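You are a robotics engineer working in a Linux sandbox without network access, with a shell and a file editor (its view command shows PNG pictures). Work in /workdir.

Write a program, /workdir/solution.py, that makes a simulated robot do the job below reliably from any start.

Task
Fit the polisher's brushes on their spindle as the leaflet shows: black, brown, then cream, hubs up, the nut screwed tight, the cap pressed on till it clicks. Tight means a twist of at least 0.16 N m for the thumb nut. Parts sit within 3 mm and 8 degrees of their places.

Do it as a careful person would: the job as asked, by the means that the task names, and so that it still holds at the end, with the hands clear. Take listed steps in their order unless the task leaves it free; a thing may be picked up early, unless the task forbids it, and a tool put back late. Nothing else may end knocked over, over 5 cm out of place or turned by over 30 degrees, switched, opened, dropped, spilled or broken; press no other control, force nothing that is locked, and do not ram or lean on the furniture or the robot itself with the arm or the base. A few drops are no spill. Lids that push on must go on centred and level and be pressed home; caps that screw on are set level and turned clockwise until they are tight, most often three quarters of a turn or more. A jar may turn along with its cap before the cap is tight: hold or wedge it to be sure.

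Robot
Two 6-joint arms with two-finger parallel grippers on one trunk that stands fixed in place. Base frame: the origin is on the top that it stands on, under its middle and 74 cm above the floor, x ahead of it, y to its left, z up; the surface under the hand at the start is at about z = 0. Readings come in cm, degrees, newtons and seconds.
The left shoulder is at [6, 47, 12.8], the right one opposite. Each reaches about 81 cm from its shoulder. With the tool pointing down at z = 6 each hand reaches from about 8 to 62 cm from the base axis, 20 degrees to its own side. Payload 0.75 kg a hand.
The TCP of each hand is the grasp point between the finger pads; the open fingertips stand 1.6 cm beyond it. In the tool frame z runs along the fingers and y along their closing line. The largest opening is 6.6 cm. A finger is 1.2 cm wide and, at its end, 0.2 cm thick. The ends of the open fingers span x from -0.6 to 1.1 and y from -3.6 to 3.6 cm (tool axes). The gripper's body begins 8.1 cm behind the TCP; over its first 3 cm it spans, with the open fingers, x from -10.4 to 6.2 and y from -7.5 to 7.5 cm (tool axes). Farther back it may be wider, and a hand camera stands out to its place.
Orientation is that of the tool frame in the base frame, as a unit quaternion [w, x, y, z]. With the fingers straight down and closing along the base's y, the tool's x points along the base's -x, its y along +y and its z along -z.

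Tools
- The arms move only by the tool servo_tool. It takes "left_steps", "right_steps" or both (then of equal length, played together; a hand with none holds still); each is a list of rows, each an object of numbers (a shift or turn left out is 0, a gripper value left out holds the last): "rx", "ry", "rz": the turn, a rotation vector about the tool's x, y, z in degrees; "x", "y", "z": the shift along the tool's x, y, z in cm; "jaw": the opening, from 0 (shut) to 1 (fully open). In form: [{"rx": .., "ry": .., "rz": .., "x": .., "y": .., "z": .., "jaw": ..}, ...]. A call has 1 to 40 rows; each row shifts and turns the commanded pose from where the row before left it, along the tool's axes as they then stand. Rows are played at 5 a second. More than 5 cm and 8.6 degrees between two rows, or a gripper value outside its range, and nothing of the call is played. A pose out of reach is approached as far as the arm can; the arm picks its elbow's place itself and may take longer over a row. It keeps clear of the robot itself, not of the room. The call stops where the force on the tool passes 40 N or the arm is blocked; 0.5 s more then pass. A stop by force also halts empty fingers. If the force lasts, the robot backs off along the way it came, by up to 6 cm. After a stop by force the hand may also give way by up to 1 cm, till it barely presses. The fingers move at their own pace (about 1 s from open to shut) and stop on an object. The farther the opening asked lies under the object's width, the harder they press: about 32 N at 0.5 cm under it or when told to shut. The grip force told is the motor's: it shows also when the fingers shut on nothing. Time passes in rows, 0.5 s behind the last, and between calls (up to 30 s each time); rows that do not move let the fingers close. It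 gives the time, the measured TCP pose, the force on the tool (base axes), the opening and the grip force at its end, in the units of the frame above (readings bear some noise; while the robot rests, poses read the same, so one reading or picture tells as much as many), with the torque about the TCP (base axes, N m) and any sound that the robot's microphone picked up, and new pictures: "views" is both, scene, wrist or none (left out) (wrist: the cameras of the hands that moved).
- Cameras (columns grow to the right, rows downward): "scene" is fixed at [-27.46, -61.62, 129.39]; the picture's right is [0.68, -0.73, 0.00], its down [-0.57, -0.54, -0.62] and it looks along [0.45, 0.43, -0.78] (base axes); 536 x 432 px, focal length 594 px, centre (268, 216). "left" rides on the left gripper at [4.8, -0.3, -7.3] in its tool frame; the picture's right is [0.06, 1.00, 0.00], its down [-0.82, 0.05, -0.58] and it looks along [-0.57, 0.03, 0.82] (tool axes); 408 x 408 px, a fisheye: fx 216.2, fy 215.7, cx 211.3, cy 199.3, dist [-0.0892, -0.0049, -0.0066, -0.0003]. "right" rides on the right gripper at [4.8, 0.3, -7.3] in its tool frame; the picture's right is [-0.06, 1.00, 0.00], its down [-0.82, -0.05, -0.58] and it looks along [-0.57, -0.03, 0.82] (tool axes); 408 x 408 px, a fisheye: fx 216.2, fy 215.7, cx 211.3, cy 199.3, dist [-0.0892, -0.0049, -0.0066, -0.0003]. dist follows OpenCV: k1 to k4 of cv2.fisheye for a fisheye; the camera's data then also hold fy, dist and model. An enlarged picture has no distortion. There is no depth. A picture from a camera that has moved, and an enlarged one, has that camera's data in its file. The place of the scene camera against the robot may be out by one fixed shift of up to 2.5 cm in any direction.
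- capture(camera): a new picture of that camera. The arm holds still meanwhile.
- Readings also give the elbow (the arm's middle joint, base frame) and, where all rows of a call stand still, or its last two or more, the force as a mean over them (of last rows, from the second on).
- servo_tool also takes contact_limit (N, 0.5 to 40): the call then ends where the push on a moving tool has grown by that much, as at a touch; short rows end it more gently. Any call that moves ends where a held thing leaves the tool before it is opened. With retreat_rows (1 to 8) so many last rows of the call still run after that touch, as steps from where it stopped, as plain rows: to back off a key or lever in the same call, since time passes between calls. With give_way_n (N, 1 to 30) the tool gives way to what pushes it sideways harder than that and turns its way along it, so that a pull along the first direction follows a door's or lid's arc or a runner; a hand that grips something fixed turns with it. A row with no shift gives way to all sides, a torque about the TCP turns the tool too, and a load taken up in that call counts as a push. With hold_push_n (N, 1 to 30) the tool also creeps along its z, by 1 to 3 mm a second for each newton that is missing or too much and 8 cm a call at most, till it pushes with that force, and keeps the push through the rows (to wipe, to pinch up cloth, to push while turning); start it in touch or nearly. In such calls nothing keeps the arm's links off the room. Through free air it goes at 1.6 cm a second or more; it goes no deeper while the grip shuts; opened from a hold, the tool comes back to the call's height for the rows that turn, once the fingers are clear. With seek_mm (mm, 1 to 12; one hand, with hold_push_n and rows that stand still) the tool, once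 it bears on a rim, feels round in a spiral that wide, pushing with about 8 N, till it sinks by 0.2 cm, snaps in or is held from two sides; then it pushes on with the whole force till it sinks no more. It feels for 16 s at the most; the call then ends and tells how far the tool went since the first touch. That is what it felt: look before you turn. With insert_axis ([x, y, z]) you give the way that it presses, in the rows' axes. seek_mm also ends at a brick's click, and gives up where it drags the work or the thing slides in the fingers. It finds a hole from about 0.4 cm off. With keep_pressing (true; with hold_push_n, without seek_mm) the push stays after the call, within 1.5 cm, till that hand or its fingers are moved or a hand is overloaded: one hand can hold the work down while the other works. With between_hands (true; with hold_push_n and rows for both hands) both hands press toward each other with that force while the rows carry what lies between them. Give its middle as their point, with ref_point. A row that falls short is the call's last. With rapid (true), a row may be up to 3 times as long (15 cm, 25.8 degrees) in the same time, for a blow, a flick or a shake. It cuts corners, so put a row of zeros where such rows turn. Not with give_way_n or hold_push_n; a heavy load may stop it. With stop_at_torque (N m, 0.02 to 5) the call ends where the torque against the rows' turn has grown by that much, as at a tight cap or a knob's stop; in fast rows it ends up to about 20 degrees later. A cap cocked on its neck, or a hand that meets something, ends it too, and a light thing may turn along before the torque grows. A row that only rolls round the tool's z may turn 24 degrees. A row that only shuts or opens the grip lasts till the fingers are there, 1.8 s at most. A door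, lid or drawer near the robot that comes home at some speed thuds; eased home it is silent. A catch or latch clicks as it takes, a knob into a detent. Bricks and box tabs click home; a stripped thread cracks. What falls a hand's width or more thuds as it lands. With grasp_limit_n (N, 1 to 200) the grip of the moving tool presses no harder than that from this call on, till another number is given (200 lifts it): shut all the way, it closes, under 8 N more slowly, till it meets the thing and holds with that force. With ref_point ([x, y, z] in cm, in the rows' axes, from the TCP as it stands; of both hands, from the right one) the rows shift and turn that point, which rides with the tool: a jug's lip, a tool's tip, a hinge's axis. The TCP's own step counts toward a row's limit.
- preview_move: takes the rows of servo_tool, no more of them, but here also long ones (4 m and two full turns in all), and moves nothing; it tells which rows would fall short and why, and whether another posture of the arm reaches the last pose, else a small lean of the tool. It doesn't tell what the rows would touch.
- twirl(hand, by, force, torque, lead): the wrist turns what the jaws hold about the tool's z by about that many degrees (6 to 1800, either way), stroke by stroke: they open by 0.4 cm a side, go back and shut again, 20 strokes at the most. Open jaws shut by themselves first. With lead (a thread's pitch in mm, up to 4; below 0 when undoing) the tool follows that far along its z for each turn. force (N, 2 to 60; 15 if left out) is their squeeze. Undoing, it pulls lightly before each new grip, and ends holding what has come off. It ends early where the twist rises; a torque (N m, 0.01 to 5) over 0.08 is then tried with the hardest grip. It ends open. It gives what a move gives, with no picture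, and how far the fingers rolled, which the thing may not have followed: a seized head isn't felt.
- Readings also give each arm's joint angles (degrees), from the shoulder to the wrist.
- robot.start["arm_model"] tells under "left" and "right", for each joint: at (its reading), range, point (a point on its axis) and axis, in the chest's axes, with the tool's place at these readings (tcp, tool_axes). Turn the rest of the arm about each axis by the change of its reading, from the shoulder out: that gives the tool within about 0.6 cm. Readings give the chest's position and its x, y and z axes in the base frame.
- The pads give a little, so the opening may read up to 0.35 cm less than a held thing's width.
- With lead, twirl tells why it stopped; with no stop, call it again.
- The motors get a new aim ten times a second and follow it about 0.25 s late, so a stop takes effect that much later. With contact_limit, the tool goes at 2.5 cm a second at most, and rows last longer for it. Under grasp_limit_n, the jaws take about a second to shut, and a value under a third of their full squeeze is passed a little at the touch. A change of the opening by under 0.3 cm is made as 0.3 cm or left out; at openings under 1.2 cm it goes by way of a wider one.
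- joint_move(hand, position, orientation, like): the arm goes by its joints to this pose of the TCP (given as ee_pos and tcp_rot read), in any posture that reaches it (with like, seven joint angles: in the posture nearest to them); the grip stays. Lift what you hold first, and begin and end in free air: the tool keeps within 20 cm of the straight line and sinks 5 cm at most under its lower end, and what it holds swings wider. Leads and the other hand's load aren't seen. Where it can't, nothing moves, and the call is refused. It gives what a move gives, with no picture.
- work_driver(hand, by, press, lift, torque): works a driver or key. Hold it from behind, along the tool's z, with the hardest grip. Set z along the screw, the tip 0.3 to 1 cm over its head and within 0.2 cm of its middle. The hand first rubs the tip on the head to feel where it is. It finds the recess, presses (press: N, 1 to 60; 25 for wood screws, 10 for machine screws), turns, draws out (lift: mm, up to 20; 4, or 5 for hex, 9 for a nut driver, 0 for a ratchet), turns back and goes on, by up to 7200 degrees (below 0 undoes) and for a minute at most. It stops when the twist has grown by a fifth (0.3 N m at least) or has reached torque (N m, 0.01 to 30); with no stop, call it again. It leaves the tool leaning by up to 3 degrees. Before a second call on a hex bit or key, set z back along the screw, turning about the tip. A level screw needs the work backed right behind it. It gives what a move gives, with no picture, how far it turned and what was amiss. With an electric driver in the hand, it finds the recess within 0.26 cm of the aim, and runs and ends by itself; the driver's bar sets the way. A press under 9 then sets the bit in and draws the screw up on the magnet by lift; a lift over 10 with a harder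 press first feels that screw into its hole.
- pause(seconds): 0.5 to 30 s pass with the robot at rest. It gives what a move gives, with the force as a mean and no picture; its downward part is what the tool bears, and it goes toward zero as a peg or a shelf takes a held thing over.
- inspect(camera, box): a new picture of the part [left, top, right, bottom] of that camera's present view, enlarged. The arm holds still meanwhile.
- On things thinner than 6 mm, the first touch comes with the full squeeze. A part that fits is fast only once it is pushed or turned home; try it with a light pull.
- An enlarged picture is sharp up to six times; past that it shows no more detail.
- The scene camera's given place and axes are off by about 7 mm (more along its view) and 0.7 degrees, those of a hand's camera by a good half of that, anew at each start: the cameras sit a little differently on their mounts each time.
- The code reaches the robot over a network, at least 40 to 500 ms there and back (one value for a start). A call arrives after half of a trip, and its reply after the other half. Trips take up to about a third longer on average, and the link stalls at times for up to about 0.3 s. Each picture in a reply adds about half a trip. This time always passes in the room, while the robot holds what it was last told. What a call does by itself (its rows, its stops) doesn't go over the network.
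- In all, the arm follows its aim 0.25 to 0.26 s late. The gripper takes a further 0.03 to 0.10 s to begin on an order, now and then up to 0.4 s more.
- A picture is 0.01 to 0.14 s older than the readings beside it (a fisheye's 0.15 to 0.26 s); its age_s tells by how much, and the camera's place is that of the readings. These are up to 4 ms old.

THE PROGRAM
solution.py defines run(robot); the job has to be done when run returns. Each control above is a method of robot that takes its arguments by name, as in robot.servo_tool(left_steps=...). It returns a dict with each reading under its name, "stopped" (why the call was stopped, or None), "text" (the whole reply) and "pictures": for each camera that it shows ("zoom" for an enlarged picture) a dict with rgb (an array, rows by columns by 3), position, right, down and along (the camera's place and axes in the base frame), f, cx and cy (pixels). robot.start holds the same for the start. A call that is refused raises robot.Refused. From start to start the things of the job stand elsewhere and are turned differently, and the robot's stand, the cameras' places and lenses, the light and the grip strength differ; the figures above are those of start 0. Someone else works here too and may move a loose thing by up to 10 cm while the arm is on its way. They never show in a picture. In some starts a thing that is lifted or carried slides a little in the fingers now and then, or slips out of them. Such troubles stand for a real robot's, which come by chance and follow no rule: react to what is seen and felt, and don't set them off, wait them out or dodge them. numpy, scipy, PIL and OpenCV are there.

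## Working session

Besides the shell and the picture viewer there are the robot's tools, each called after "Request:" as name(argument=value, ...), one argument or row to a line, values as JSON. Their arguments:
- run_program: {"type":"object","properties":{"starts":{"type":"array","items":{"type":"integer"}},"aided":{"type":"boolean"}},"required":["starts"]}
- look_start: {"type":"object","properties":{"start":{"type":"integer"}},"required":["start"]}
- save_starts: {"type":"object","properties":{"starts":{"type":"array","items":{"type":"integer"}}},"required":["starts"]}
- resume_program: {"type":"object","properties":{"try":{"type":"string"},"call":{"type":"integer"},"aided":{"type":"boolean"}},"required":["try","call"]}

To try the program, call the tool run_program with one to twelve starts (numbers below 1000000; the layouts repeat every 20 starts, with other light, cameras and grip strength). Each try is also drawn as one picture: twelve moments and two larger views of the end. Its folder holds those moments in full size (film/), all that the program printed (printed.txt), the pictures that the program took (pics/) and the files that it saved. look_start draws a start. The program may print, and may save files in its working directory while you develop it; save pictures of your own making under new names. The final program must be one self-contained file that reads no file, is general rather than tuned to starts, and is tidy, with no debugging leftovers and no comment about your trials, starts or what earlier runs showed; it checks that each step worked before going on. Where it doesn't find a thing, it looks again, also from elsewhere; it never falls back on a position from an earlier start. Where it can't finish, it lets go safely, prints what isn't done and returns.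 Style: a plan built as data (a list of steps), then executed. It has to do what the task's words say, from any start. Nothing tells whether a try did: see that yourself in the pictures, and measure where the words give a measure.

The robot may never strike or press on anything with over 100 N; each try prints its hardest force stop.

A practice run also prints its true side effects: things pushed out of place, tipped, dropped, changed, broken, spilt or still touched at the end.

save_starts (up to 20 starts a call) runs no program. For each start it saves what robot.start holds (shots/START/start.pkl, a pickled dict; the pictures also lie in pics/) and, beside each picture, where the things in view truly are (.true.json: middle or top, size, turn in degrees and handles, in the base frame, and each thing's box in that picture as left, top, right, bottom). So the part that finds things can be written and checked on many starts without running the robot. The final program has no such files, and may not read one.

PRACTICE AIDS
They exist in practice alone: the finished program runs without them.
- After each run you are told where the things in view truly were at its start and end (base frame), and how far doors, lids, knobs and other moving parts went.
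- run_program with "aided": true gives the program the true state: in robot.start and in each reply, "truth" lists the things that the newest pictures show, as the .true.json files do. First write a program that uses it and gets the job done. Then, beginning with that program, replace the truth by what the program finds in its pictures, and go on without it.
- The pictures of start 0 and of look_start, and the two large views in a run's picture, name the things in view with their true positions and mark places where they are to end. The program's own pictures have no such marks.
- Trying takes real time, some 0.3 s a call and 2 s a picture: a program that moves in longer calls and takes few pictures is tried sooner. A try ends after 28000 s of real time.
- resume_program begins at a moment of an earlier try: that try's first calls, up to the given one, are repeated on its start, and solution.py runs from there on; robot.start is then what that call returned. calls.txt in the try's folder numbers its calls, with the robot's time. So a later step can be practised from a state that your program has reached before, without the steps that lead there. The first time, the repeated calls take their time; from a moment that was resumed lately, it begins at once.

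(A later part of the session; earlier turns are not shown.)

Request:
run_program(
  starts=[0,1,2,3,4,5,6,7,8,9,10,11],
  aided=true,
)

```text
start 0: the program ran to its end; ended at 86 s after 63 calls; force stops 0; side effects: none; picture: runs/021_start0/film.png
truly, at the start (base frame, cm): brush flange middle [15.5, 7.2, 0.5], turned 165.0 degrees; wheel brush middle [54.2, 12.6, 1.8], turned -71.0 degrees; spacer ring middle [43.5, 22.8, 0.6], turned 107.0 degrees; wheel brush middle [41.7, -16.9, 1.8], turned -144.0 degrees; spacer ring middle [54.2, -2.3, 0.6], turned 39.0 degrees; wheel brush middle [39.8, 37.0, 1.8], turned -168.0 degrees; brush flange middle [44.8, -29.4, 0.5], turned 19.0 degrees; ball bearing middle [16.0, -2.0, 0.5], turned 19.0 degrees; thumb nut middle [25.8, 21.1, 0.7], turned -137.0 degrees; end cap middle [29.6, 1.4, 0.8], turned 84.0 degrees
truly, at the end (base frame, cm): brush flange middle [15.5, 7.2, 0.5], turned 165.0 degrees; wheel brush middle [54.2, 12.6, 1.8], turned -71.0 degrees; spacer ring middle [43.5, 22.8, 0.6], turned 107.0 degrees; wheel brush middle [41.7, -16.9, 1.8], turned -144.0 degrees; spacer ring middle [54.2, -2.3, 0.6], turned 39.0 degrees; wheel brush middle [39.8, 37.0, 1.8], turned -168.0 degrees; brush flange middle [44.8, -29.4, 0.5], turned 19.0 degrees; ball bearing middle [16.0, -2.0, 0.5], turned 19.0 degrees; thumb nut middle [25.8, 21.1, 0.7], turned -137.0 degrees; end cap middle [29.6, 1.4, 0.8], turned 84.0 degrees
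2.] [ 0.06  0.4  -0.1 ] [0.07 0.15 0.13] [-0.   -0.1   0.06] [-0.03 -0.08  0.11] [ 0.01 -0.05  0.15] [-0.61 -1.19 -0.7   0.48 -0.11 -0.39 -0.17  0.33  0.17  0.78  0.02 -0.17]
left [-42. -13.  90.  10. 116. -13.] [-0.01 -0.05 -0.47] [ 0.01 -0.   -0.13] [-0.01  0.02  0.01] [ 0.12 -0.08 -0.09] [ 0.01 -0.02 -0.05] [-0.44 -0.63 -0.74  0.11 -0.02  0.01  0.17  0.45  0.36  0.5   0.12 -0.17]
left [-45.  10.  65.   0. 105. -35.] [ 0.19  0.05 -0.01] [-0.14  0.01  0.  ] [-0.13  0.05 -0.02] [ 0.17 -0.05 -0.  ] [ 0.11 -0.11 -0.03] [-0.25 -0.62 -0.59 -0.09 -0.31 -0.12  0.15  0.37  0.37  0.5   0.01 -0.17]
left [-67.  -6.  85.  14.  85.   1.] [-0.    0.11  0.1 ] [ 0.09  0.03 -0.06] [ 0.03 -0.04  0.02] [ 0.03 -0.05  0.02] [ 0.03 -0.05  0.02] [ 0.02 -0.69 -0.49 -0.52 -0.39 -0.12  0.47  0.37  0.17  0.05 -0.13  0.26]
left [-77.  -6.  78.  -5. 118.  36.] [-0.    0.1  -0.05] [-0.04  0.05 -0.05] [-0.04 -0.06 -0.06] [ 0.07 -0.09 -0.09] [ 0.07  0.11 -0.06] [ 0.23 -0.56 -0.43 -0.61 -0.09 -0.12  0.47  0.42  0.3  -0.06 -0.19  0.18]
left [-82.  15.  62.  -7. 117. -29.] [-0.09  0.09  0.09] [ 0.07  0.06 -0.02] [-0.06  0.09  0.01] [-0.06  0.07  0.02] [-0.05  0.04  0.05] [ 0.21 -0.94 -0.24 -0.6  -0.17  0.02  0.47  0.36  0.62 -0.24 -0.24  0.18]
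left [ 10. -16.  89.  -0. 107.   0.] [ 0.1  -0.21  0.26] [ 0.13 -0.19 -0.08] [ 0.01 -0.13 -0.02] [-0.03 -0.11 -0.02] [-0.07 -0.03  0.  ] [-1.18 -0.76 -0.51  0.01 -0.08 -1.06 -0.25  0.31  0.62  0.9  -0.08 -0.37]
right [-16.  -6.  82.   2. 109.  24.] [0.   0.01 0.06] [-0.02 -1.2  -0.44 -0.4  -0.4  -0.3   0.2   0.17  0.5   0.14  0.25  0.19]
right [  4.  16.  57.  13. 109. -32.] [ 0.01  0.   -0.08] [-0.02 -1.2  -0.15 -0.4  -0.4  -0.23  0.21  0.02  0.5   0.1  -0.03  0.19]
right [ 42. -13.  90. -10. 116.  13.] [ 0.25  0.18 -0.19] [-0.02 -0.67 -0.15 -0.15 -0.4  -0.23 -0.04  0.02  0.21  0.1   0.14  0.06]
right [ 45.  10.  65.  -0. 105.  35.] [-0.05 -0.07  0.19] [-0.02 -0.67 -0.22 -0.15 -0.3  -0.23 -0.22 -0.06  0.21  0.44  0.14 -0.16]
right [ 67.  -6.  85. -14.  85.  -1.] [-0.28 -0.08  0.27] [-0.02 -0.97 -0.22  0.1  -0.31 -0.19 -0.17 -0.06  0.29  0.44  0.14 -0.16]
right [ 77.  -6.  78.   5. 118. -36.] [-0.06  0.04  0.13] [-0.02 -0.97 -0.22  0.1  -0.31 -0.37 -0.28 -0.19  0.29  0.7  -0.01 -0.16]
right [ 82.  15.  62.   7. 117.  29.] [-0.14 -0.02  0.11] [-0.02 -0.97 -0.19  0.1  -0.31 -0.37 -0.25 -0.3   0.29  0.85 -0.05 -0.05]
right [-10. -16.  89.   0. 107.  -0.] [ 0.21 -0.46 -0.1 ] [-0.1  -0.97 -0.38  0.1  -0.31 -0.24 -0.25  0.02  0.29  0.35 -0.05 -0.05]
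cpu 0

start 1: the program ran to its end; ended at 106 s after 63 calls; force stops 0; side effects: none; picture: runs/021_start1/film.png
truly, at the start (base frame, cm): brush flange middle [35.0, 24.8, 0.5], turned -35.0 degrees; wheel brush middle [20.7, 1.1, 1.8], turned -9.0 degrees; spacer ring middle [46.5, 4.0, 0.6], turned 164.0 degrees; wheel brush middle [26.1, -20.8, 1.8], turned 38.0 degrees; spacer ring middle [13.3, -14.2, 0.6], turned -119.0 degrees; wheel brush middle [15.2, 24.1, 1.8], turned 117.0 degrees; brush flange middle [38.4, -1.8, 0.5], turned -52.0 degrees; ball bearing middle [48.9, -1.7, 0.5], turned -22.0 degrees; thumb nut middle [43.3, -13.6, 0.7], turned -146.0 degrees; end cap middle [36.7, 5.7, 0.8], turned -14.0 degrees
truly, at the end (base frame, cm): brush flange middle [35.0, 24.8, 0.5], turned -35.0 degrees; wheel brush middle [20.7, 1.1, 1.8], turned -9.0 degrees; spacer ring middle [46.5, 4.0, 0.6], turned 164.0 degrees; wheel brush middle [26.1, -20.8, 1.8], turned 38.0 degrees; spacer ring middle [13.3, -14.2, 0.6], turned -119.0 degrees; wheel brush middle [15.2, 24.1, 1.8], turned 117.0 degrees; brush flange middle [38.4, -1.8, 0.5], turned -52.0 degrees; ball bearing middle [48.9, -1.7, 0.5], turned -22.0 degrees; thumb nut middle [43.3, -13.6, 0.7], turned -146.0 degrees; end cap middle [36.7, 5.7, 0.8], turned -14.0 degrees
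  32.] [-0.04  0.14 -0.13] [-0.02  0.07 -0.02] [-0.03  0.16  0.12] [-0.03  0.08  0.11] [-0.07  0.05  0.11] [-0.06 -1.51 -0.11 -0.31 -0.52 -0.12  0.33 -0.03  0.83  0.03 -0.11  0.27]
left [-42. -13.  90.  10. 116. -13.] [ 0.22 -0.14  0.08] [ 0.06 -0.09  0.17] [ 0.09 -0.03  0.06] [ 0.06 -0.03  0.01] [ 0.   -0.04 -0.  ] [-0.   -1.13 -0.58 -0.51 -0.52  0.47  0.61  0.14  0.41 -0.11  0.15  0.27]
left [-45.  10.  65.   0. 105. -35.] [-0.19  0.11 -0.01] [-0.15  0.1   0.07] [-0.14  0.1   0.06] [0.13 0.14 0.11] [-0.15 -0.15  0.1 ] [ 0.03 -1.49 -0.34 -0.43 -0.4  -0.13  0.44 -0.03  0.57 -0.11  0.15  0.27]
left [-67.  -6.  85.  14.  85.   1.] [ 0.07 -0.14  0.09] [-0.13 -0.08  0.13] [-0.05  0.04  0.08] [ 0.02 -0.04 -0.05] [ 0.06 -0.03 -0.05] [ 0.11 -1.32 -0.53 -0.66 -0.28 -0.13  0.47 -0.03  0.33 -0.29  0.15  0.24]
left [-77.  -6.  78.  -5. 118.  36.] [ 0.07 -0.01  0.04] [ 0.11  0.01 -0.  ] [ 0.02  0.   -0.  ] [ 0.02  0.01 -0.01] [ 0.01  0.01 -0.04] [ 0.24 -1.37 -0.39 -0.82 -0.28 -0.13  0.69 -0.1   0.33 -0.29 -0.04  0.57]
left [-82.  15.  62.  -7. 117. -29.] [0.01 0.1  0.19] [-0.05  0.08  0.4 ] [-0.06 -0.02  0.2 ] [-0.09 -0.01  0.12] [-0.08  0.02  0.03] [ 0.26 -1.63 -0.59 -0.93 -0.28  0.11  0.66 -0.31  0.21 -0.56  0.12  0.57]
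left [ 10. -16.  89.  -0. 107.   0.] [ 0.12  0.2  -0.4 ] [-0.07  0.09 -0.2 ] [-0.01  0.08 -0.04] [0.02 0.05 0.04] [ 0.38  0.07 -0.45] [-0.08 -1.13 -0.47 -0.47 -0.22  0.11  0.5   0.08  0.34  0.22 -0.02  0.1 ]
right [-16.  -6.  82.   2. 109.  24.] [ 0.05 -0.08 -0.03] [-0.13 -1.2  -0.43 -0.4  -0.4  -0.3   0.2   0.25  0.5   0.2   0.22  0.22]
right [  4.  16.  57.  13. 109. -32.] [ 0.02 -0.09  0.01] [-0.13 -1.2  -0.31 -0.4  -0.4  -0.34  0.13  0.16  0.5   0.22  0.08  0.22]
right [ 42. -13.  90. -10. 116.  13.] [ 0.2  -0.11 -0.37] [-0.13 -1.09 -0.31 -0.13 -0.4  -0.34 -0.33  0.16  0.75  0.22 -0.15 -0.3 ]
right [ 45.  10.  65.  -0. 105.  35.] [-0.44  0.12  0.14] [-0.13 -1.09  0.05 -0.13 -0.58 -0.34 -0.17 -0.2   0.75  0.45 -0.15 -0.02]
right [ 67.  -6.  85. -14.  85.  -1.] [-0.15  0.08  0.28] [-0.13 -1.28  0.05  0.21 -0.72 -0.39 -0.23 -0.2   0.7   0.45 -0.15 -0.02]
right [ 77.  -6.  78.   5. 118. -36.] [ 0.01 -0.06  0.18] [-0.13 -1.28 -0.06  0.21 -0.72 -0.59 -0.38 -0.26  0.7   0.66 -0.05 -0.02]
right [ 82.  15.  62.   7. 117.  29.] [-0.23  0.1   0.28] [-0.13 -1.28 -0.34  0.21 -0.72 -0.59 -0.25 -0.27  0.7   0.77  0.01  0.14]
right [-10. -16.  89.   0. 107.  -0.] [ 0.07 -0.1  -0.28] [-0.   -1.28 -0.36  0.21 -0.54 -0.14 -0.25  0.05  0.7   0.48  0.01  0.14]
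cpu 0

start 2: the program ran to its end; ended at 95 s after 63 calls; force stops 0; side effects: none; picture: runs/021_start2/film.png
truly, at the start (base frame, cm): brush flange middle [26.3, 30.9, 0.5], turned -127.0 degrees; wheel brush middle [44.8, 30.7, 1.8], turned -104.0 degrees; spacer ring middle [23.8, 6.4, 0.6], turned 144.0 degrees; wheel brush middle [28.9, -18.0, 1.8], turned 11.0 degrees; spacer ring middle [47.1, 8.4, 0.6], turned -34.0 degrees; wheel brush middle [14.2, 20.8, 1.8], turned 88.0 degrees; brush flange middle [46.9, -35.7, 0.5], turned -14.0 degrees; ball bearing middle [25.9, -8.1, 0.5], turned 90.0 degrees; thumb nut middle [39.8, -9.0, 0.7], turned 102.0 degrees; end cap middle [46.2, -2.4, 0.8], turned 42.0 degrees
truly, at the end (base frame, cm): brush flange middle [26.3, 30.9, 0.5], turned -127.0 degrees; wheel brush middle [44.8, 30.7, 1.8], turned -104.0 degrees; spacer ring middle [23.8, 6.4, 0.6], turned 144.0 degrees; wheel brush middle [28.9, -18.0, 1.8], turned 11.0 degrees; spacer ring middle [47.1, 8.4, 0.6], turned -34.0 degrees; wheel brush middle [14.2, 20.8, 1.8], turned 88.0 degrees; brush flange middle [46.9, -35.7, 0.5], turned -14.0 degrees; ball bearing middle [25.9, -8.1, 0.5], turned 90.0 degrees; thumb nut middle [39.8, -9.0, 0.7], turned 102.0 degrees; end cap middle [46.2, -2.4, 0.8], turned 42.0 degrees
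  32.] [-0.06  0.13 -0.06] [-0.12  0.07 -0.09] [-0.13  0.07  0.08] [-0.08  0.08  0.08] [-0.02 -0.07 -0.06] [-0.22 -1.38 -0.09 -0.04 -0.44  0.06  0.18  0.02  0.88  0.31 -0.17  0.44]
left [-42. -13.  90.  10. 116. -13.] [ 0.17 -0.15 -0.11] [ 0.06 -0.06  0.12] [-0.02  0.01  0.02] [-0.03  0.01  0.01] [ 0.02 -0.02 -0.05] [ 0.05 -0.97 -0.3  -0.53 -0.44  0.29  0.53  0.07  0.61 -0.    0.07  0.44]
left [-45.  10.  65.   0. 105. -35.] [-0.08  0.04  0.05] [-0.06  0.07  0.05] [-0.2   0.1   0.24] [ 0.03 -0.09  0.05] [-0.02  0.13 -0.12] [ 0.11 -1.3   0.03 -0.68 -0.39  0.15  0.5  -0.14  0.76 -0.   -0.11  0.44]
left [-67.  -6.  85.  14.  85.   1.] [-0.07 -0.23  0.19] [0.18 0.04 0.32] [0.02 0.02 0.16] [-0.05 -0.    0.08] [-0.05 -0.01  0.03] [ 0.22 -1.34 -0.26 -0.73 -0.29  0.15  0.48 -0.19  0.44 -0.18 -0.11  0.33]
left [-77.  -6.  78.  -5. 118.  36.] [0.02 0.08 0.03] [ 0.05 -0.03 -0.11] [ 0.06 -0.05 -0.11] [-0.09 -0.02  0.06] [-0.05  0.03  0.15] [ 0.2  -1.26 -0.3  -0.64 -0.29  0.15  0.44 -0.3   0.48 -0.18 -0.14  0.27]
left [-82.  15.  62.  -7. 117. -29.] [-0.16 -0.04  0.1 ] [-0.14  0.05  0.01] [-0.06  0.04 -0.02] [ 0.01  0.   -0.02] [ 0.05 -0.01 -0.02] [ 0.19 -1.4  -0.35 -1.07 -0.42  0.21  0.44 -0.33  0.75 -0.18 -0.15  0.27]
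left [ 10. -16.  89.  -0. 107.   0.] [ 0.16  0.15 -0.14] [ 0.03 -0.04 -0.07] [ 0.02 -0.04 -0.09] [-0.06 -0.04 -0.01] [-0.05  0.08 -0.05] [-0.15 -1.4  -0.51 -0.37 -0.29  0.21  0.13  0.24  0.75  0.1   0.14 -0.03]
right [-16.  -6.  82.   2. 109.  24.] [ 0.12 -0.03  0.07] [ 0.01 -1.2  -0.55 -0.4  -0.4  -0.3   0.2   0.26  0.5   0.09  0.22  0.33]
right [  4.  16.  57.  13. 109. -32.] [-0.15 -0.1   0.07] [ 0.01 -1.2  -0.19 -0.4  -0.4  -0.34  0.13 -0.03  0.5   0.1   0.04  0.33]
right [ 42. -13.  90. -10. 116.  13.] [-0.08  0.12 -0.1 ] [ 0.01 -1.02 -0.19 -0.08 -0.4  -0.34  0.04 -0.03  0.43  0.1   0.21  0.27]
right [ 45.  10.  65.  -0. 105.  35.] [-0.08 -0.03  0.2 ] [ 0.01 -1.02 -0.32 -0.08 -0.25 -0.34 -0.   -0.08  0.43  0.23  0.21  0.08]
right [ 67.  -6.  85. -14.  85.  -1.] [-0.04  0.01  0.22] [ 0.01 -1.16 -0.32  0.09 -0.33 -0.19 -0.06 -0.08  0.39  0.23  0.21  0.08]
right [ 77.  -6.  78.   5. 118. -36.] [-0.09  0.13  0.16] [ 0.01 -1.16 -0.47  0.09 -0.33 -0.23 -0.18 -0.1   0.39  0.59  0.13  0.08]
right [ 82.  15.  62.   7. 117.  29.] [-0.14 -0.05  0.17] [ 0.01 -1.16 -0.34  0.09 -0.33 -0.23 -0.16 -0.32  0.39  0.75 -0.01  0.12]
right [-10. -16.  89.   0. 107.  -0.] [ 0.15 -0.25 -0.19] [-0.03 -1.16 -0.39  0.09 -0.34 -0.23 -0.16 -0.06  0.39  0.49 -0.01  0.12]
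cpu 0

start 3: the program ran to its end; ended at 83 s after 63 calls; force stops 0; side effects: none; picture: runs/021_start3/film.png
truly, at the start (base frame, cm): brush flange middle [14.9, 29.2, 0.5], turned -46.0 degrees; wheel brush middle [43.6, 30.5, 1.8], turned 117.0 degrees; spacer ring middle [31.0, 33.2, 0.6], turned -11.0 degrees; wheel brush middle [50.3, 3.3, 1.8], turned -52.0 degrees; spacer ring middle [30.6, -30.9, 0.6], turned -26.0 degrees; wheel brush middle [10.2, 14.8, 1.8], turned -65.0 degrees; brush flange middle [32.9, -2.1, 0.5], turned 15.0 degrees; ball bearing middle [28.3, 8.9, 0.5], turned 3.0 degrees; thumb nut middle [18.6, -6.0, 0.7], turned -41.0 degrees; end cap middle [23.6, 2.3, 0.8], turned 179.0 degrees
truly, at the end (base frame, cm): brush flange middle [14.9, 29.2, 0.5], turned -46.0 degrees; wheel brush middle [43.6, 30.5, 1.8], turned 117.0 degrees; spacer ring middle [31.0, 33.2, 0.6], turned -11.0 degrees; wheel brush middle [50.3, 3.3, 1.8], turned -52.0 degrees; spacer ring middle [30.6, -30.9, 0.6], turned -26.0 degrees; wheel brush middle [10.2, 14.8, 1.8], turned -65.0 degrees; brush flange middle [32.9, -2.1, 0.5], turned 15.0 degrees; ball bearing middle [28.3, 8.9, 0.5], turned 3.0 degrees; thumb nut middle [18.6, -6.0, 0.7], turned -41.0 degrees; end cap middle [23.6, 2.3, 0.8], turned 179.0 degrees
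  32.] [ 0.09  0.55 -0.07] [-0.04 -0.11 -0.  ] [0.08 0.1  0.18] [0.04 0.02 0.04] [ 0.02 -0.03  0.04] [-0.69 -1.08 -0.77  0.43 -0.12 -0.54 -0.42  0.11  0.19  0.78  0.09 -0.13]
left [-42. -13.  90.  10. 116. -13.] [-0.08 -0.12 -0.23] [ 0.1  -0.16 -0.04] [ 0.16 -0.03  0.04] [ 0.08 -0.06 -0.16] [-0.07  0.06 -0.01] [-0.64 -0.75 -0.87  0.3   0.1  -0.36 -0.33  0.79 -0.12  0.62  0.5  -0.13]
left [-45.  10.  65.   0. 105. -35.] [ 0.07 -0.04  0.25] [-0.09  0.09  0.02] [ 0.03 -0.03  0.02] [ 0.09 -0.09 -0.03] [ 0.02  0.   -0.03] [-0.59 -0.77 -1.03  0.06  0.13  0.05 -0.23  0.73 -0.09  0.62  0.32 -0.13]
left [-67.  -6.  85.  14.  85.   1.] [ 0.25 -0.1  -0.24] [ 0.19  0.05 -0.08] [0.11 0.13 0.19] [ 0.09  0.08 -0.02] [ 0.06  0.06 -0.03] [-0.24 -0.49 -0.98 -0.19 -0.01  0.05  0.31  0.59 -0.21  0.23  0.32  0.23]
left [-77.  -6.  78.  -5. 118.  36.] [-0.21  0.15 -0.18] [-0.03  0.15 -0.18] [ 0.08  0.02 -0.1 ] [-0.13 -0.11  0.  ] [ 0.1   0.01 -0.05] [ 0.06 -0.47 -0.56 -0.57 -0.01  0.05  0.23  0.46  0.09  0.07  0.19  0.18]
left [-82.  15.  62.  -7. 117. -29.] [-0.04 -0.05  0.08] [-0.05  0.05  0.01] [ 0.02 -0.05  0.06] [ 0.05 -0.04  0.03] [-0.    0.04 -0.12] [-0.1  -0.53 -0.56 -0.37 -0.07  0.02  0.26  0.51  0.01  0.07  0.21  0.18]
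left [ 10. -16.  89.  -0. 107.   0.] [ 0.13 -0.15  0.25] [-0.11 -0.19  0.1 ] [-0.06 -0.06  0.11] [-0.04 -0.07  0.08] [-0.03 -0.06  0.06] [-1.33 -0.56 -0.83  0.09 -0.1  -0.76 -0.27  0.24 -0.05  1.19  0.43 -0.18]
right [-16.  -6.  82.   2. 109.  24.] [ 0.   -0.09 -0.  ] [-0.12 -1.2  -0.43 -0.4  -0.4  -0.3   0.2   0.22  0.5   0.14  0.25  0.22]
right [  4.  16.  57.  13. 109. -32.] [ 0.02 -0.04 -0.05] [-0.12 -1.2  -0.1  -0.4  -0.4  -0.49  0.11  0.04  0.5   0.24 -0.08  0.22]
right [ 42. -13.  90. -10. 116.  13.] [-0.03 -0.13 -0.13] [-0.12 -1.23 -0.1  -0.13 -0.4  -0.49 -0.18  0.04  0.65  0.24 -0.09 -0.12]
right [ 45.  10.  65.  -0. 105.  35.] [-0.06  0.22  0.24] [-0.12 -1.23 -0.35 -0.13 -0.38 -0.49 -0.18  0.05  0.65  0.51 -0.09  0.05]
right [ 67.  -6.  85. -14.  85.  -1.] [-0.24  0.13  0.24] [-0.12 -1.36 -0.35  0.2  -0.44 -0.3  -0.16  0.05  0.55  0.51 -0.09  0.05]
right [ 77.  -6.  78.   5. 118. -36.] [-0.05 -0.22  0.21] [-0.12 -1.36 -0.29  0.2  -0.44 -0.43 -0.28 -0.2   0.55  0.7  -0.03  0.05]
right [ 82.  15.  62.   7. 117.  29.] [-0.14  0.07  0.26] [-0.12 -1.36 -0.6   0.2  -0.44 -0.43 -0.22 -0.18  0.55  0.81  0.1   0.07]
right [-10. -16.  89.   0. 107.  -0.] [ 0.11 -0.35 -0.37] [-0.18 -1.36 -0.47  0.2  -0.52 -0.31 -0.22  0.09  0.55  0.42  0.1   0.07]
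cpu 0

start 4: the program ran to its end; ended at 98 s after 63 calls; force stops 0; side effects: none; picture: runs/021_start4/film.png
truly, at the start (base frame, cm): brush flange middle [20.3, 7.3, 0.5], turned -36.0 degrees; wheel brush middle [50.8, 25.4, 1.8], turned 107.0 degrees; spacer ring middle [39.0, 28.6, 0.6], turned 103.0 degrees; wheel brush middle [41.4, -7.3, 1.8], turned 119.0 degrees; spacer ring middle [29.7, 3.0, 0.6], turned 134.0 degrees; wheel brush middle [49.2, 47.5, 1.8], turned 73.0 degrees; brush flange middle [38.8, -20.5, 0.5], turned 117.0 degrees; ball bearing middle [12.6, 24.4, 0.5], turned -163.0 degrees; thumb nut middle [47.7, 9.2, 0.7], turned 49.0 degrees; end cap middle [33.8, 26.2, 0.8], turned 35.0 degrees
truly, at the end (base frame, cm): brush flange middle [20.3, 7.3, 0.5], turned -36.0 degrees; wheel brush middle [50.8, 25.4, 1.8], turned 107.0 degrees; spacer ring middle [39.0, 28.6, 0.6], turned 103.0 degrees; wheel brush middle [41.4, -7.3, 1.8], turned 119.0 degrees; spacer ring middle [29.7, 3.0, 0.6], turned 134.0 degrees; wheel brush middle [49.2, 47.5, 1.8], turned 73.0 degrees; brush flange middle [38.8, -20.5, 0.5], turned 117.0 degrees; ball bearing middle [12.6, 24.4, 0.5], turned -163.0 degrees; thumb nut middle [47.7, 9.2, 0.7], turned 49.0 degrees; end cap middle [33.8, 26.2, 0.8], turned 35.0 degrees
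-13. 109.  32.] [0.21 0.26 0.02] [ 0.04 -0.06 -0.11] [0.08 0.01 0.09] [0.09 0.01 0.05] [-0.06  0.04  0.03] [-0.63 -0.96 -0.5   0.53 -0.15 -0.7  -0.31  0.05  0.14  0.64 -0.04 -0.16]
left [-42. -13.  90.  10. 116. -13.] [-0.06 -0.06 -0.32] [-0.01 -0.07 -0.16] [ 0.05 -0.02 -0.11] [ 0.05 -0.03  0.01] [-0.01 -0.   -0.12] [-0.53 -0.71 -0.44  0.07 -0.18  0.01 -0.    0.3   0.33  0.4   0.02 -0.16]
left [-45.  10.  65.   0. 105. -35.] [ 0.36  0.03 -0.06] [ 0.1   0.04 -0.05] [-0.    0.12  0.21] [-0.14 -0.05  0.19] [ 0.01 -0.01  0.09] [-0.28 -0.71 -0.63  0.04 -0.25  0.05  0.09  0.3   0.14  0.23  0.16 -0.16]
left [-67.  -6.  85.  14.  85.   1.] [ 0.15  0.02 -0.03] [ 0.15 -0.   -0.1 ] [0.02 0.07 0.04] [ 0.05 -0.01  0.05] [ 0.02 -0.02 -0.04] [-0.06 -0.65 -0.59 -0.33 -0.38  0.05  0.47  0.27  0.08  0.03  0.06  0.28]
left [-77.  -6.  78.  -5. 118.  36.] [ 0.14  0.13 -0.15] [ 0.    0.1  -0.09] [-0.01  0.08 -0.09] [ 0.01 -0.05 -0.01] [ 0.01 -0.05 -0.03] [ 0.14 -0.58 -0.36 -0.4  -0.3   0.05  0.5   0.25  0.23  0.03  0.07  0.51]
left [-82.  15.  62.  -7. 117. -29.] [-0.06  0.    0.  ] [ 0.02  0.02 -0.02] [ 0.02  0.01 -0.02] [ 0.02  0.   -0.02] [ 0.03 -0.01 -0.03] [ 0.21 -0.69 -0.31 -0.63 -0.3   0.42  0.59  0.22  0.49  0.03 -0.18  0.51]
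left [ 10. -16.  89.  -0. 107.   0.] [0.05 0.01 0.09] [ 0.05 -0.01 -0.02] [ 0.01 -0.2  -0.05] [ 0.01 -0.17 -0.06] [-0.   -0.06 -0.06] [-0.92 -0.62 -0.36 -0.05 -0.39 -0.45  0.14  0.3   0.49  0.85  0.02  0.17]
right [-16.  -6.  82.   2. 109.  24.] [0.   0.   0.01] [-0.02 -1.2  -0.34 -0.4  -0.4  -0.3   0.2   0.12  0.5   0.14  0.14  0.18]
right [  4.  16.  57.  13. 109. -32.] [ 0.04 -0.09  0.08] [-0.02 -1.2  -0.4  -0.4  -0.4  -0.45  0.09  0.12  0.5   0.22  0.14  0.18]
right [ 42. -13.  90. -10. 116.  13.] [-0.11  0.19 -0.2 ] [-0.02 -1.   -0.4   0.02 -0.4  -0.45  0.01  0.12  0.5   0.22  0.24  0.23]
right [ 45.  10.  65.  -0. 105.  35.] [-0.14 -0.01  0.08] [-0.02 -1.   -0.32  0.02 -0.39 -0.45 -0.03  0.    0.5   0.43  0.24  0.12]
right [ 67.  -6.  85. -14.  85.  -1.] [-0.03  0.09  0.24] [-0.02 -1.01 -0.32  0.32 -0.35 -0.37 -0.14  0.    0.27  0.43  0.24  0.12]
right [ 77.  -6.  78.   5. 118. -36.] [-0.04  0.11  0.25] [-0.02 -1.01 -0.6   0.32 -0.35 -0.35 -0.19  0.01  0.27  0.61  0.26  0.12]
right [ 82.  15.  62.   7. 117.  29.] [-0.02 -0.08  0.2 ] [-0.02 -1.01 -0.48  0.32 -0.35 -0.35 -0.23 -0.23  0.27  0.69  0.13  0.01]
right [-10. -16.  89.   0. 107.  -0.] [ 0.18 -0.26 -0.08] [-0.02 -1.01 -0.73  0.32 -0.21 -0.21 -0.23  0.13  0.27  0.37  0.13  0.01]
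cpu 0

start 5: the program ran to its end; ended at 86 s after 63 calls; force stops 0; side effects: none; picture: runs/021_start5/film.png
truly, at the start (base frame, cm): brush flange middle [31.8, -3.7, 0.5], turned -5.0 degrees; wheel brush middle [42.0, 3.5, 1.8], turned -173.0 degrees; spacer ring middle [12.8, 20.5, 0.6], turned 143.0 degrees; wheel brush middle [48.8, -10.3, 1.8], turned -92.0 degrees; spacer ring middle [37.1, -15.3, 0.6], turned 66.0 degrees; wheel brush middle [25.1, 46.8, 1.8], turned -169.0 degrees; brush flange middle [23.2, -21.9, 0.5], turned 7.0 degrees; ball bearing middle [16.4, -6.7, 0.5], turned -156.0 degrees; thumb nut middle [26.1, 19.7, 0.7], turned 82.0 degrees; end cap middle [18.5, -12.0, 0.8], turned 91.0 degrees
truly, at the end (base frame, cm): brush flange middle [31.8, -3.7, 0.5], turned -5.0 degrees; wheel brush middle [42.0, 3.5, 1.8], turned -173.0 degrees; spacer ring middle [12.8, 20.5, 0.6], turned 143.0 degrees; wheel brush middle [48.8, -10.3, 1.8], turned -92.0 degrees; spacer ring middle [37.1, -15.3, 0.6], turned 66.0 degrees; wheel brush middle [25.1, 46.8, 1.8], turned -169.0 degrees; brush flange middle [23.2, -21.9, 0.5], turned 7.0 degrees; ball bearing middle [16.4, -6.7, 0.5], turned -156.0 degrees; thumb nut middle [26.1, 19.7, 0.7], turned 82.0 degrees; end cap middle [18.5, -12.0, 0.8], turned 91.0 degrees
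. 109.  32.] [ 0.08  0.56 -0.15] [-0.06 -0.01 -0.12] [0.02 0.   0.2 ] [-0.05  0.15 -0.14] [-0.03  0.1  -0.1 ] [-0.77 -1.16 -0.45  0.58 -0.19 -0.7  -0.24  0.17  0.33  0.84  0.21 -0.16]
left [-42. -13.  90.  10. 116. -13.] [ 0.17 -0.35 -0.25] [ 0.16 -0.23 -0.08] [ 0.02 -0.13 -0.1 ] [ 0.01 -0.04 -0.03] [ 0.01 -0.03 -0.04] [-0.58 -0.56 -0.73  0.03 -0.19 -0.23 -0.18  0.69  0.05  0.59  0.41 -0.16]
left [-45.  10.  65.   0. 105. -35.] [0.12 0.16 0.01] [ 0.11  0.16 -0.  ] [ 0.08  0.13 -0.03] [-0.12 -0.04  0.1 ] [ 0.16 -0.04 -0.02] [-0.41 -0.62 -0.6   0.18 -0.18 -0.16 -0.08  0.61  0.06  0.59  0.24 -0.16]
left [-67.  -6.  85.  14.  85.   1.] [ 0.06 -0.1  -0.04] [-0.03  0.11  0.06] [ 0.07  0.05 -0.07] [ 0.06 -0.01 -0.07] [ 0.08 -0.02  0.04] [-0.27 -0.35 -0.8  -0.37 -0.04 -0.16  0.39  0.6  -0.1   0.35  0.34  0.25]
left [-77.  -6.  78.  -5. 118.  36.] [ 0.15  0.01 -0.03] [ 0.1   0.01 -0.01] [ 0.02 -0.02 -0.07] [-0.03  0.04 -0.02] [0.17 0.09 0.02] [ 0.13 -0.31 -0.74 -0.52  0.05 -0.16  0.53  0.63 -0.1   0.35  0.37  0.31]
left [-82.  15.  62.  -7. 117. -29.] [-0.13  0.06  0.07] [-0.02  0.02  0.03] [0.03 0.03 0.21] [0.05 0.04 0.19] [-0.21 -0.   -0.04] [ 0.06 -0.64 -0.71 -0.51  0.08 -0.01  0.53  0.54 -0.    0.1   0.19  0.31]
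left [ 10. -16.  89.  -0. 107.   0.] [-0.05 -0.31  0.24] [-0.   -0.36 -0.05] [ 0.12 -0.15 -0.03] [ 0.03 -0.06  0.08] [-0.   -0.07  0.09] [-1.44 -0.57 -0.86  0.19  0.2  -1.08 -0.34  0.33 -0.07  1.12  0.19 -0.36]
right [-16.  -6.  82.   2. 109.  24.] [-0.13 -0.03  0.05] [-0.14 -1.2  -0.3  -0.4  -0.4  -0.3   0.2   0.06  0.5   0.2   0.22  0.34]
right [  4.  16.  57.  13. 109. -32.] [ 0.09 -0.01  0.03] [-0.14 -1.2  -0.41 -0.4  -0.4  -0.3   0.23  0.1   0.5   0.1   0.2   0.34]
right [ 42. -13.  90. -10. 116.  13.] [ 0.3   0.09 -0.05] [-0.14 -0.82 -0.41 -0.13 -0.4  -0.3  -0.15  0.1   0.17  0.1   0.3  -0.04]
right [ 45.  10.  65.  -0. 105.  35.] [-0.32  0.15 -0.01] [-0.14 -0.82 -0.15 -0.13 -0.53 -0.3  -0.08 -0.08  0.17  0.44  0.3  -0.  ]
right [ 67.  -6.  85. -14.  85.  -1.] [-0.09 -0.18 -0.  ] [-0.14 -1.06 -0.15  0.22 -0.63 -0.41 -0.26 -0.08  0.4   0.44  0.3  -0.  ]
right [ 77.  -6.  78.   5. 118. -36.] [-0.17  0.07  0.1 ] [-0.14 -1.06 -0.15  0.22 -0.63 -0.24 -0.21 -0.19  0.4   0.64  0.14 -0.  ]
right [ 82.  15.  62.   7. 117.  29.] [-0.08  0.    0.15] [-0.14 -1.06 -0.12  0.22 -0.63 -0.24 -0.18 -0.33  0.4   0.71  0.03  0.01]
right [-10. -16.  89.   0. 107.  -0.] [ 0.14 -0.24 -0.11] [-0.06 -1.06 -0.36  0.22 -0.4  -0.15 -0.18  0.05  0.4   0.31  0.03  0.01]
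cpu 0

start 6: the program ran to its end; ended at 92 s after 63 calls; force stops 0; side effects: none; picture: runs/021_start6/film.png
truly, at the start (base frame, cm): brush flange middle [17.5, 20.5, 0.5], turned 147.0 degrees; wheel brush middle [41.7, 25.0, 1.8], turned -22.0 degrees; spacer ring middle [3.5, 19.4, 0.6], turned -124.0 degrees; wheel brush middle [50.5, 9.4, 1.8], turned -70.0 degrees; spacer ring middle [32.7, -1.5, 0.6], turned 53.0 degrees; wheel brush middle [27.4, 45.7, 1.8], turned -163.0 degrees; brush flange middle [29.6, 21.3, 0.5], turned 62.0 degrees; ball bearing middle [22.1, -23.4, 0.5], turned 57.0 degrees; thumb nut middle [20.2, -8.9, 0.7], turned -129.0 degrees; end cap middle [14.2, 32.8, 0.8], turned -112.0 degrees
truly, at the end (base frame, cm): brush flange middle [17.5, 20.5, 0.5], turned 147.0 degrees; wheel brush middle [41.7, 25.0, 1.8], turned -22.0 degrees; spacer ring middle [3.5, 19.4, 0.6], turned -124.0 degrees; wheel brush middle [50.5, 9.4, 1.8], turned -70.0 degrees; spacer ring middle [32.7, -1.5, 0.6], turned 53.0 degrees; wheel brush middle [27.4, 45.7, 1.8], turned -163.0 degrees; brush flange middle [29.6, 21.3, 0.5], turned 62.0 degrees; ball bearing middle [22.1, -23.4, 0.5], turned 57.0 degrees; thumb nut middle [20.2, -8.9, 0.7], turned -129.0 degrees; end cap middle [14.2, 32.8, 0.8], turned -112.0 degrees
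. 109.  32.] [-0.02  0.16  0.05] [-0.04 -0.02  0.01] [ 0.07 -0.05  0.22] [ 0.09 -0.01  0.07] [-0.04  0.04  0.09] [-0.38 -1.12 -0.23  0.31 -0.4  -0.3  -0.07 -0.02  0.37  0.32 -0.05 -0.2 ]
left [-42. -13.  90.  10. 116. -13.] [ 0.28 -0.13 -0.33] [ 0.21 -0.13 -0.25] [-0.   -0.14  0.01] [-0.05 -0.13  0.06] [-0.09 -0.07  0.04] [-0.3  -0.64 -0.61 -0.08 -0.4  -0.11  0.01  0.53  0.28  0.2   0.21 -0.2 ]
left [-45.  10.  65.   0. 105. -35.] [0.08 0.09 0.12] [ 0.04  0.23 -0.16] [ 0.08  0.15 -0.01] [ 0.04 -0.    0.09] [ 0.07 -0.1   0.03] [-0.17 -0.64 -0.51 -0.08 -0.27  0.11  0.22  0.5   0.16  0.2   0.14 -0.2 ]
left [-67.  -6.  85.  14.  85.   1.] [ 0.01  0.21 -0.03] [-0.03  0.09 -0.03] [-0.01  0.06  0.02] [ 0.   -0.07  0.12] [-0.08  0.07  0.26] [ 0.08 -0.9  -0.56 -0.46 -0.26  0.11  0.37  0.34  0.28 -0.14  0.17  0.11]
left [-77.  -6.  78.  -5. 118.  36.] [-0.03 -0.04 -0.14] [ 0.04 -0.11 -0.2 ] [ 0.09 -0.06 -0.17] [0.06 0.09 0.02] [0.05 0.   0.08] [ 0.22 -0.77 -0.33 -0.62 -0.43  0.11  0.54  0.21  0.47 -0.14 -0.08  0.43]
left [-82.  15.  62.  -7. 117. -29.] [-0.11  0.13  0.19] [-0.11  0.12  0.19] [-0.06  0.09  0.18] [-0.07  0.04  0.2 ] [-0.01  0.04  0.14] [ 0.17 -1.47 -0.25 -0.95 -0.43  0.14  0.54  0.03  0.7  -0.14 -0.26  0.43]
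left [ 10. -16.  89.  -0. 107.   0.] [0.17 0.06 0.08] [-0.09 -0.14  0.02] [-0.1  -0.15  0.  ] [-0.13  0.05 -0.03] [-0.13  0.06 -0.03] [-0.65 -1.47 -0.43 -0.23 -0.22 -0.44  0.01  0.16  0.7   0.76  0.16 -0.07]
right [-16.  -6.  82.   2. 109.  24.] [ 0.1  -0.2  -0.02] [-0.23 -1.2  -0.53 -0.4  -0.4  -0.3   0.2   0.33  0.5   0.2   0.24  0.2 ]
right [  4.  16.  57.  13. 109. -32.] [-0.   -0.13  0.15] [-0.23 -1.2  -0.59 -0.4  -0.4  -0.43  0.1   0.28  0.5   0.22  0.27  0.2 ]
right [ 42. -13.  90. -10. 116.  13.] [ 0.02  0.41 -0.23] [-0.23 -0.89 -0.59 -0.04 -0.4  -0.43  0.18  0.28  0.41  0.22  0.22  0.22]
right [ 45.  10.  65.  -0. 105.  35.] [-0.28 -0.08  0.03] [-0.23 -0.89 -0.2  -0.04 -0.52 -0.43  0.25 -0.03  0.41  0.27  0.22  0.36]
right [ 67.  -6.  85. -14.  85.  -1.] [ 0.14 -0.03  0.15] [-0.23 -0.89 -0.2   0.37 -0.5  -0.52 -0.07 -0.03  0.23  0.27  0.22  0.36]
right [ 77.  -6.  78.   5. 118. -36.] [0.04 0.13 0.28] [-0.23 -0.89 -0.52  0.37 -0.5  -0.52 -0.18 -0.02  0.23  0.41  0.22  0.36]
right [ 82.  15.  62.   7. 117.  29.] [-0.25  0.04  0.24] [-0.23 -0.89 -0.55  0.37 -0.5  -0.52 -0.12 -0.18  0.23  0.69  0.12  0.33]
right [-10. -16.  89.   0. 107.  -0.] [ 0.03 -0.24 -0.23] [-0.17 -0.89 -0.54  0.37 -0.38 -0.4  -0.12  0.06  0.23  0.3   0.12  0.33]
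cpu 0

start 7: the program ran to its end; ended at 82 s after 63 calls; force stops 0; side effects: none; picture: runs/021_start7/film.png
truly, at the start (base frame, cm): brush flange middle [23.7, 9.6, 0.5], turned -81.0 degrees; wheel brush middle [42.0, 29.0, 1.8], turned -38.0 degrees; spacer ring middle [17.4, 27.3, 0.6], turned -111.0 degrees; wheel brush middle [50.5, 0.5, 1.8], turned 17.0 degrees; spacer ring middle [30.3, -21.4, 0.6], turned -38.0 degrees; wheel brush middle [37.4, 49.6, 1.8], turned -58.0 degrees; brush flange middle [11.1, 1.1, 0.5], turned -78.0 degrees; ball bearing middle [36.2, -16.5, 0.5], turned -47.0 degrees; thumb nut middle [16.5, 18.1, 0.7], turned 41.0 degrees; end cap middle [47.1, 9.8, 0.8], turned 52.0 degrees
truly, at the end (base frame, cm): brush flange middle [23.7, 9.6, 0.5], turned -81.0 degrees; wheel brush middle [42.0, 29.0, 1.8], turned -38.0 degrees; spacer ring middle [17.4, 27.3, 0.6], turned -111.0 degrees; wheel brush middle [50.5, 0.5, 1.8], turned 17.0 degrees; spacer ring middle [30.3, -21.4, 0.6], turned -38.0 degrees; wheel brush middle [37.4, 49.6, 1.8], turned -58.0 degrees; brush flange middle [11.1, 1.1, 0.5], turned -78.0 degrees; ball bearing middle [36.2, -16.5, 0.5], turned -47.0 degrees; thumb nut middle [16.5, 18.1, 0.7], turned 41.0 degrees; end cap middle [47.1, 9.8, 0.8], turned 52.0 degrees
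left [ -4.  16.  57. -13. 109.  32.] [ 0.23  0.37 -0.03] [ 0.01 -0.1   0.  ] [-0.05 -0.02 -0.02] [-0.03 -0.12  0.16] [0.05 0.01 0.06] [-0.6  -1.28 -0.37  0.22 -0.4  -0.47 -0.28  0.12  0.15  0.58 -0.14 -0.15]
left [-42. -13.  90.  10. 116. -13.] [ 0.06  0.02 -0.43] [ 0.11  0.06 -0.12] [ 0.14 -0.01 -0.04] [0.01 0.03 0.06] [-0.02  0.01  0.05] [-0.42 -0.91 -0.47  0.33 -0.4  -0.06 -0.08  0.45  0.2   0.45  0.22 -0.15]
left [-45.  10.  65.   0. 105. -35.] [-0.03  0.13  0.06] [0.01 0.13 0.06] [0.01 0.11 0.03] [ 0.07 -0.03 -0.06] [ 0.06 -0.07 -0.01] [-0.3  -0.88 -0.28  0.07 -0.33  0.36  0.13  0.28  0.13  0.45  0.12 -0.15]
left [-67.  -6.  85.  14.  85.   1.] [ 0.04  0.01 -0.24] [ 0.11  0.04 -0.  ] [ 0.09 -0.02  0.05] [ 0.08 -0.05  0.03] [0.04 0.01 0.  ] [-0.14 -0.78 -0.35 -0.07 -0.19  0.36  0.42  0.39  0.05  0.2  -0.05  0.37]
left [-77.  -6.  78.  -5. 118.  36.] [0.02 0.08 0.11] [0.01 0.02 0.02] [0.03 0.03 0.01] [ 0.03 -0.01 -0.12] [ 0.05 -0.   -0.03] [ 0.08 -0.72 -0.35 -0.47 -0.19  0.36  0.65  0.38  0.06  0.2   0.13  0.57]
left [-82.  15.  62.  -7. 117. -29.] [0.03 0.02 0.02] [-0.18  0.08  0.04] [-0.04  0.08  0.1 ] [0.   0.08 0.09] [0.   0.07 0.08] [ 0.16 -1.04 -0.21 -0.58 -0.04  0.27  0.52  0.26  0.22  0.2  -0.02  0.57]
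left [ 10. -16.  89.  -0. 107.   0.] [ 0.25 -0.01  0.27] [-0.   -0.22  0.07] [ 0.2  -0.08 -0.3 ] [-0.01 -0.06 -0.05] [-0.01 -0.07 -0.05] [-0.84 -0.74 -0.47 -0.07 -0.06 -0.69  0.07  0.31  0.22  0.84 -0.02  0.2 ]
right [-16.  -6.  82.   2. 109.  24.] [0.03 0.04 0.13] [-0.07 -1.2  -0.58 -0.4  -0.4  -0.3   0.2   0.24  0.5   0.27  0.37  0.26]
right [  4.  16.  57.  13. 109. -32.] [-0.08 -0.13 -0.01] [-0.07 -1.2  -0.14 -0.4  -0.4  -0.32  0.12 -0.05  0.5   0.23  0.05  0.26]
right [ 42. -13.  90. -10. 116.  13.] [ 0.05  0.09 -0.17] [-0.07 -1.04 -0.14 -0.09 -0.4  -0.32 -0.08 -0.05  0.5   0.23  0.03  0.21]
right [ 45.  10.  65.  -0. 105.  35.] [0.02 0.14 0.04] [-0.07 -1.04 -0.17 -0.09 -0.55 -0.32 -0.14 -0.06  0.5   0.46  0.03  0.04]
right [ 67.  -6.  85. -14.  85.  -1.] [-0.13  0.08  0.22] [-0.07 -1.04 -0.17  0.26 -0.4  -0.52 -0.21 -0.06  0.25  0.46  0.03  0.04]
right [ 77.  -6.  78.   5. 118. -36.] [-0.02 -0.03  0.28] [-0.07 -1.04 -0.36  0.26 -0.4  -0.64 -0.34 -0.15  0.25  0.69  0.1   0.04]
right [ 82.  15.  62.   7. 117.  29.] [-0.18 -0.04  0.16] [-0.07 -1.04 -0.41  0.26 -0.4  -0.64 -0.33 -0.22  0.25  0.94  0.18  0.09]
right [-10. -16.  89.   0. 107.  -0.] [-0.05 -0.3  -0.15] [-0.05 -1.04 -0.45  0.26 -0.2  -0.34 -0.33 -0.01  0.25  0.48  0.18  0.09]
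cpu 0

start 8: the program ran to its end; ended at 92 s after 63 calls; force stops 0; side effects: none; picture: runs/021_start8/film.png
truly, at the start (base frame, cm): brush flange middle [48.2, 5.4, 0.5], turned 94.0 degrees; wheel brush middle [52.9, 23.6, 1.8], turned -14.0 degrees; spacer ring middle [23.5, 9.5, 0.6], turned 70.0 degrees; wheel brush middle [26.1, -28.0, 1.8], turned -33.0 degrees; spacer ring middle [45.0, -1.5, 0.6], turned 171.0 degrees; wheel brush middle [32.8, 20.1, 1.8], turned 111.0 degrees; brush flange middle [22.9, 2.8, 0.5], turned 173.0 degrees; ball bearing middle [34.0, -8.9, 0.5], turned 15.0 degrees; thumb nut middle [20.7, -6.6, 0.7], turned -101.0 degrees; end cap middle [28.1, -10.6, 0.8], turned -41.0 degrees; leaflet middle [62.3, -34.4, 13.3], turned -102.0 degrees
truly, at the end (base frame, cm): brush flange middle [48.2, 5.4, 0.5], turned 94.0 degrees; wheel brush middle [52.9, 23.6, 1.8], turned -14.0 degrees; spacer ring middle [23.5, 9.5, 0.6], turned 70.0 degrees; wheel brush middle [26.1, -28.0, 1.8], turned -33.0 degrees; spacer ring middle [45.0, -1.5, 0.6], turned 171.0 degrees; wheel brush middle [32.8, 20.1, 1.8], turned 111.0 degrees; brush flange middle [22.9, 2.8, 0.5], turned 173.0 degrees; ball bearing middle [34.0, -8.9, 0.5], turned 15.0 degrees; thumb nut middle [20.7, -6.6, 0.7], turned -101.0 degrees; end cap middle [28.1, -10.6, 0.8], turned -41.0 degrees; leaflet middle [62.3, -34.4, 13.3], turned -102.0 degrees
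2.] [-0.11 -0.09 -0.03] [-0.16  0.05  0.14] [-0.09  0.02  0.09] [ 0.01 -0.08  0.07] [-0.07 -0.02 -0.14] [-0.11 -1.48  0.2  -0.15 -0.49 -0.13  0.13 -0.16  0.94  0.33 -0.1   0.11]
left [-42. -13.  90.  10. 116. -13.] [ 0.32 -0.   -0.05] [0.35 0.04 0.07] [ 0.2  -0.03  0.13] [ 0.09 -0.01  0.06] [ 0.05 -0.04  0.06] [ 0.46 -1.08 -0.56 -0.38 -0.49  0.17  0.83  0.21  0.59 -0.04  0.02  0.82]
left [-45.  10.  65.   0. 105. -35.] [-0.29  0.16  0.19] [-0.21  0.06  0.39] [-0.1  -0.06  0.23] [ 0.1  -0.01  0.05] [-0.09 -0.14 -0.09] [ 0.39 -1.45 -0.33 -0.67 -0.34  0.18  0.8  -0.04  0.47 -0.13 -0.06  0.82]
left [-67.  -6.  85.  14.  85.   1.] [-0.03 -0.11 -0.07] [-0.12 -0.03  0.15] [-0.05 -0.08  0.03] [-0.08  0.05  0.12] [-0.06  0.04  0.05] [ 0.39 -1.43 -0.25 -0.67 -0.4   0.18  0.69 -0.26  0.33 -0.43 -0.06  0.37]
left [-77.  -6.  78.  -5. 118.  36.] [-0.06 -0.12  0.1 ] [ 0.   -0.12  0.04] [-0.01 -0.08  0.08] [0.03 0.04 0.07] [ 0.11 -0.21 -0.42] [ 0.38 -1.13 -0.83 -0.74 -0.4   0.18  0.69  0.14  0.33 -0.43  0.22  0.36]
left [-82.  15.  62.  -7. 117. -29.] [-0.16  0.1   0.22] [-0.12  0.04  0.09] [-0.08  0.04  0.33] [-0.02 -0.04  0.16] [ 0.03 -0.1  -0.02] [ 0.21 -1.41 -0.92 -0.9  -0.28 -0.14  0.69  0.02  0.14 -0.43  0.11  0.36]
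left [ 10. -16.  89.  -0. 107.   0.] [-0.01  0.03 -0.31] [-0.12  0.07 -0.21] [-0.12  0.04 -0.01] [-0.06  0.    0.01] [ 0.06 -0.06  0.06] [-0.18 -1.41 -0.72 -0.51 -0.09 -0.14  0.42  0.09  0.33  0.2   0.07 -0.15]
right [-16.  -6.  82.   2. 109.  24.] [ 0.04 -0.11  0.07] [-0.2  -1.2  -0.47 -0.4  -0.4  -0.3   0.2   0.19  0.5   0.25  0.2   0.3 ]
right [  4.  16.  57.  13. 109. -32.] [-0.03 -0.12 -0.06] [-0.2  -1.2  -0.12 -0.4  -0.4  -0.26  0.1  -0.01  0.5   0.26 -0.06  0.3 ]
right [ 42. -13.  90. -10. 116.  13.] [ 0.    0.16 -0.12] [-0.2  -0.94 -0.12  0.03 -0.4  -0.26 -0.1  -0.01  0.36  0.26  0.07  0.1 ]
right [ 45.  10.  65.  -0. 105.  35.] [-0.07  0.12  0.02] [-0.2  -0.94 -0.12  0.03 -0.45 -0.26 -0.1  -0.01  0.36  0.44  0.07 -0.03]
right [ 67.  -6.  85. -14.  85.  -1.] [-0.1  -0.05  0.26] [-0.2  -1.06 -0.12  0.2  -0.33 -0.38 -0.13 -0.01  0.23  0.44  0.07 -0.03]
right [ 77.  -6.  78.   5. 118. -36.] [-0.09 -0.01  0.2 ] [-0.2  -1.06 -0.16  0.2  -0.33 -0.53 -0.21 -0.18  0.23  0.7  -0.01 -0.03]
right [ 82.  15.  62.   7. 117.  29.] [ 0.   -0.02  0.2 ] [-0.2  -1.06 -0.19  0.2  -0.33 -0.53 -0.25 -0.32  0.23  0.77 -0.07 -0.07]
right [-10. -16.  89.   0. 107.  -0.] [ 0.25 -0.28 -0.16] [-0.21 -1.06 -0.35  0.2  -0.32 -0.45 -0.25  0.04  0.23  0.45 -0.07 -0.07]
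cpu 0

start 9: the program ran to its end; ended at 82 s after 63 calls; force stops 0; side effects: none; picture: runs/021_start9/film.png
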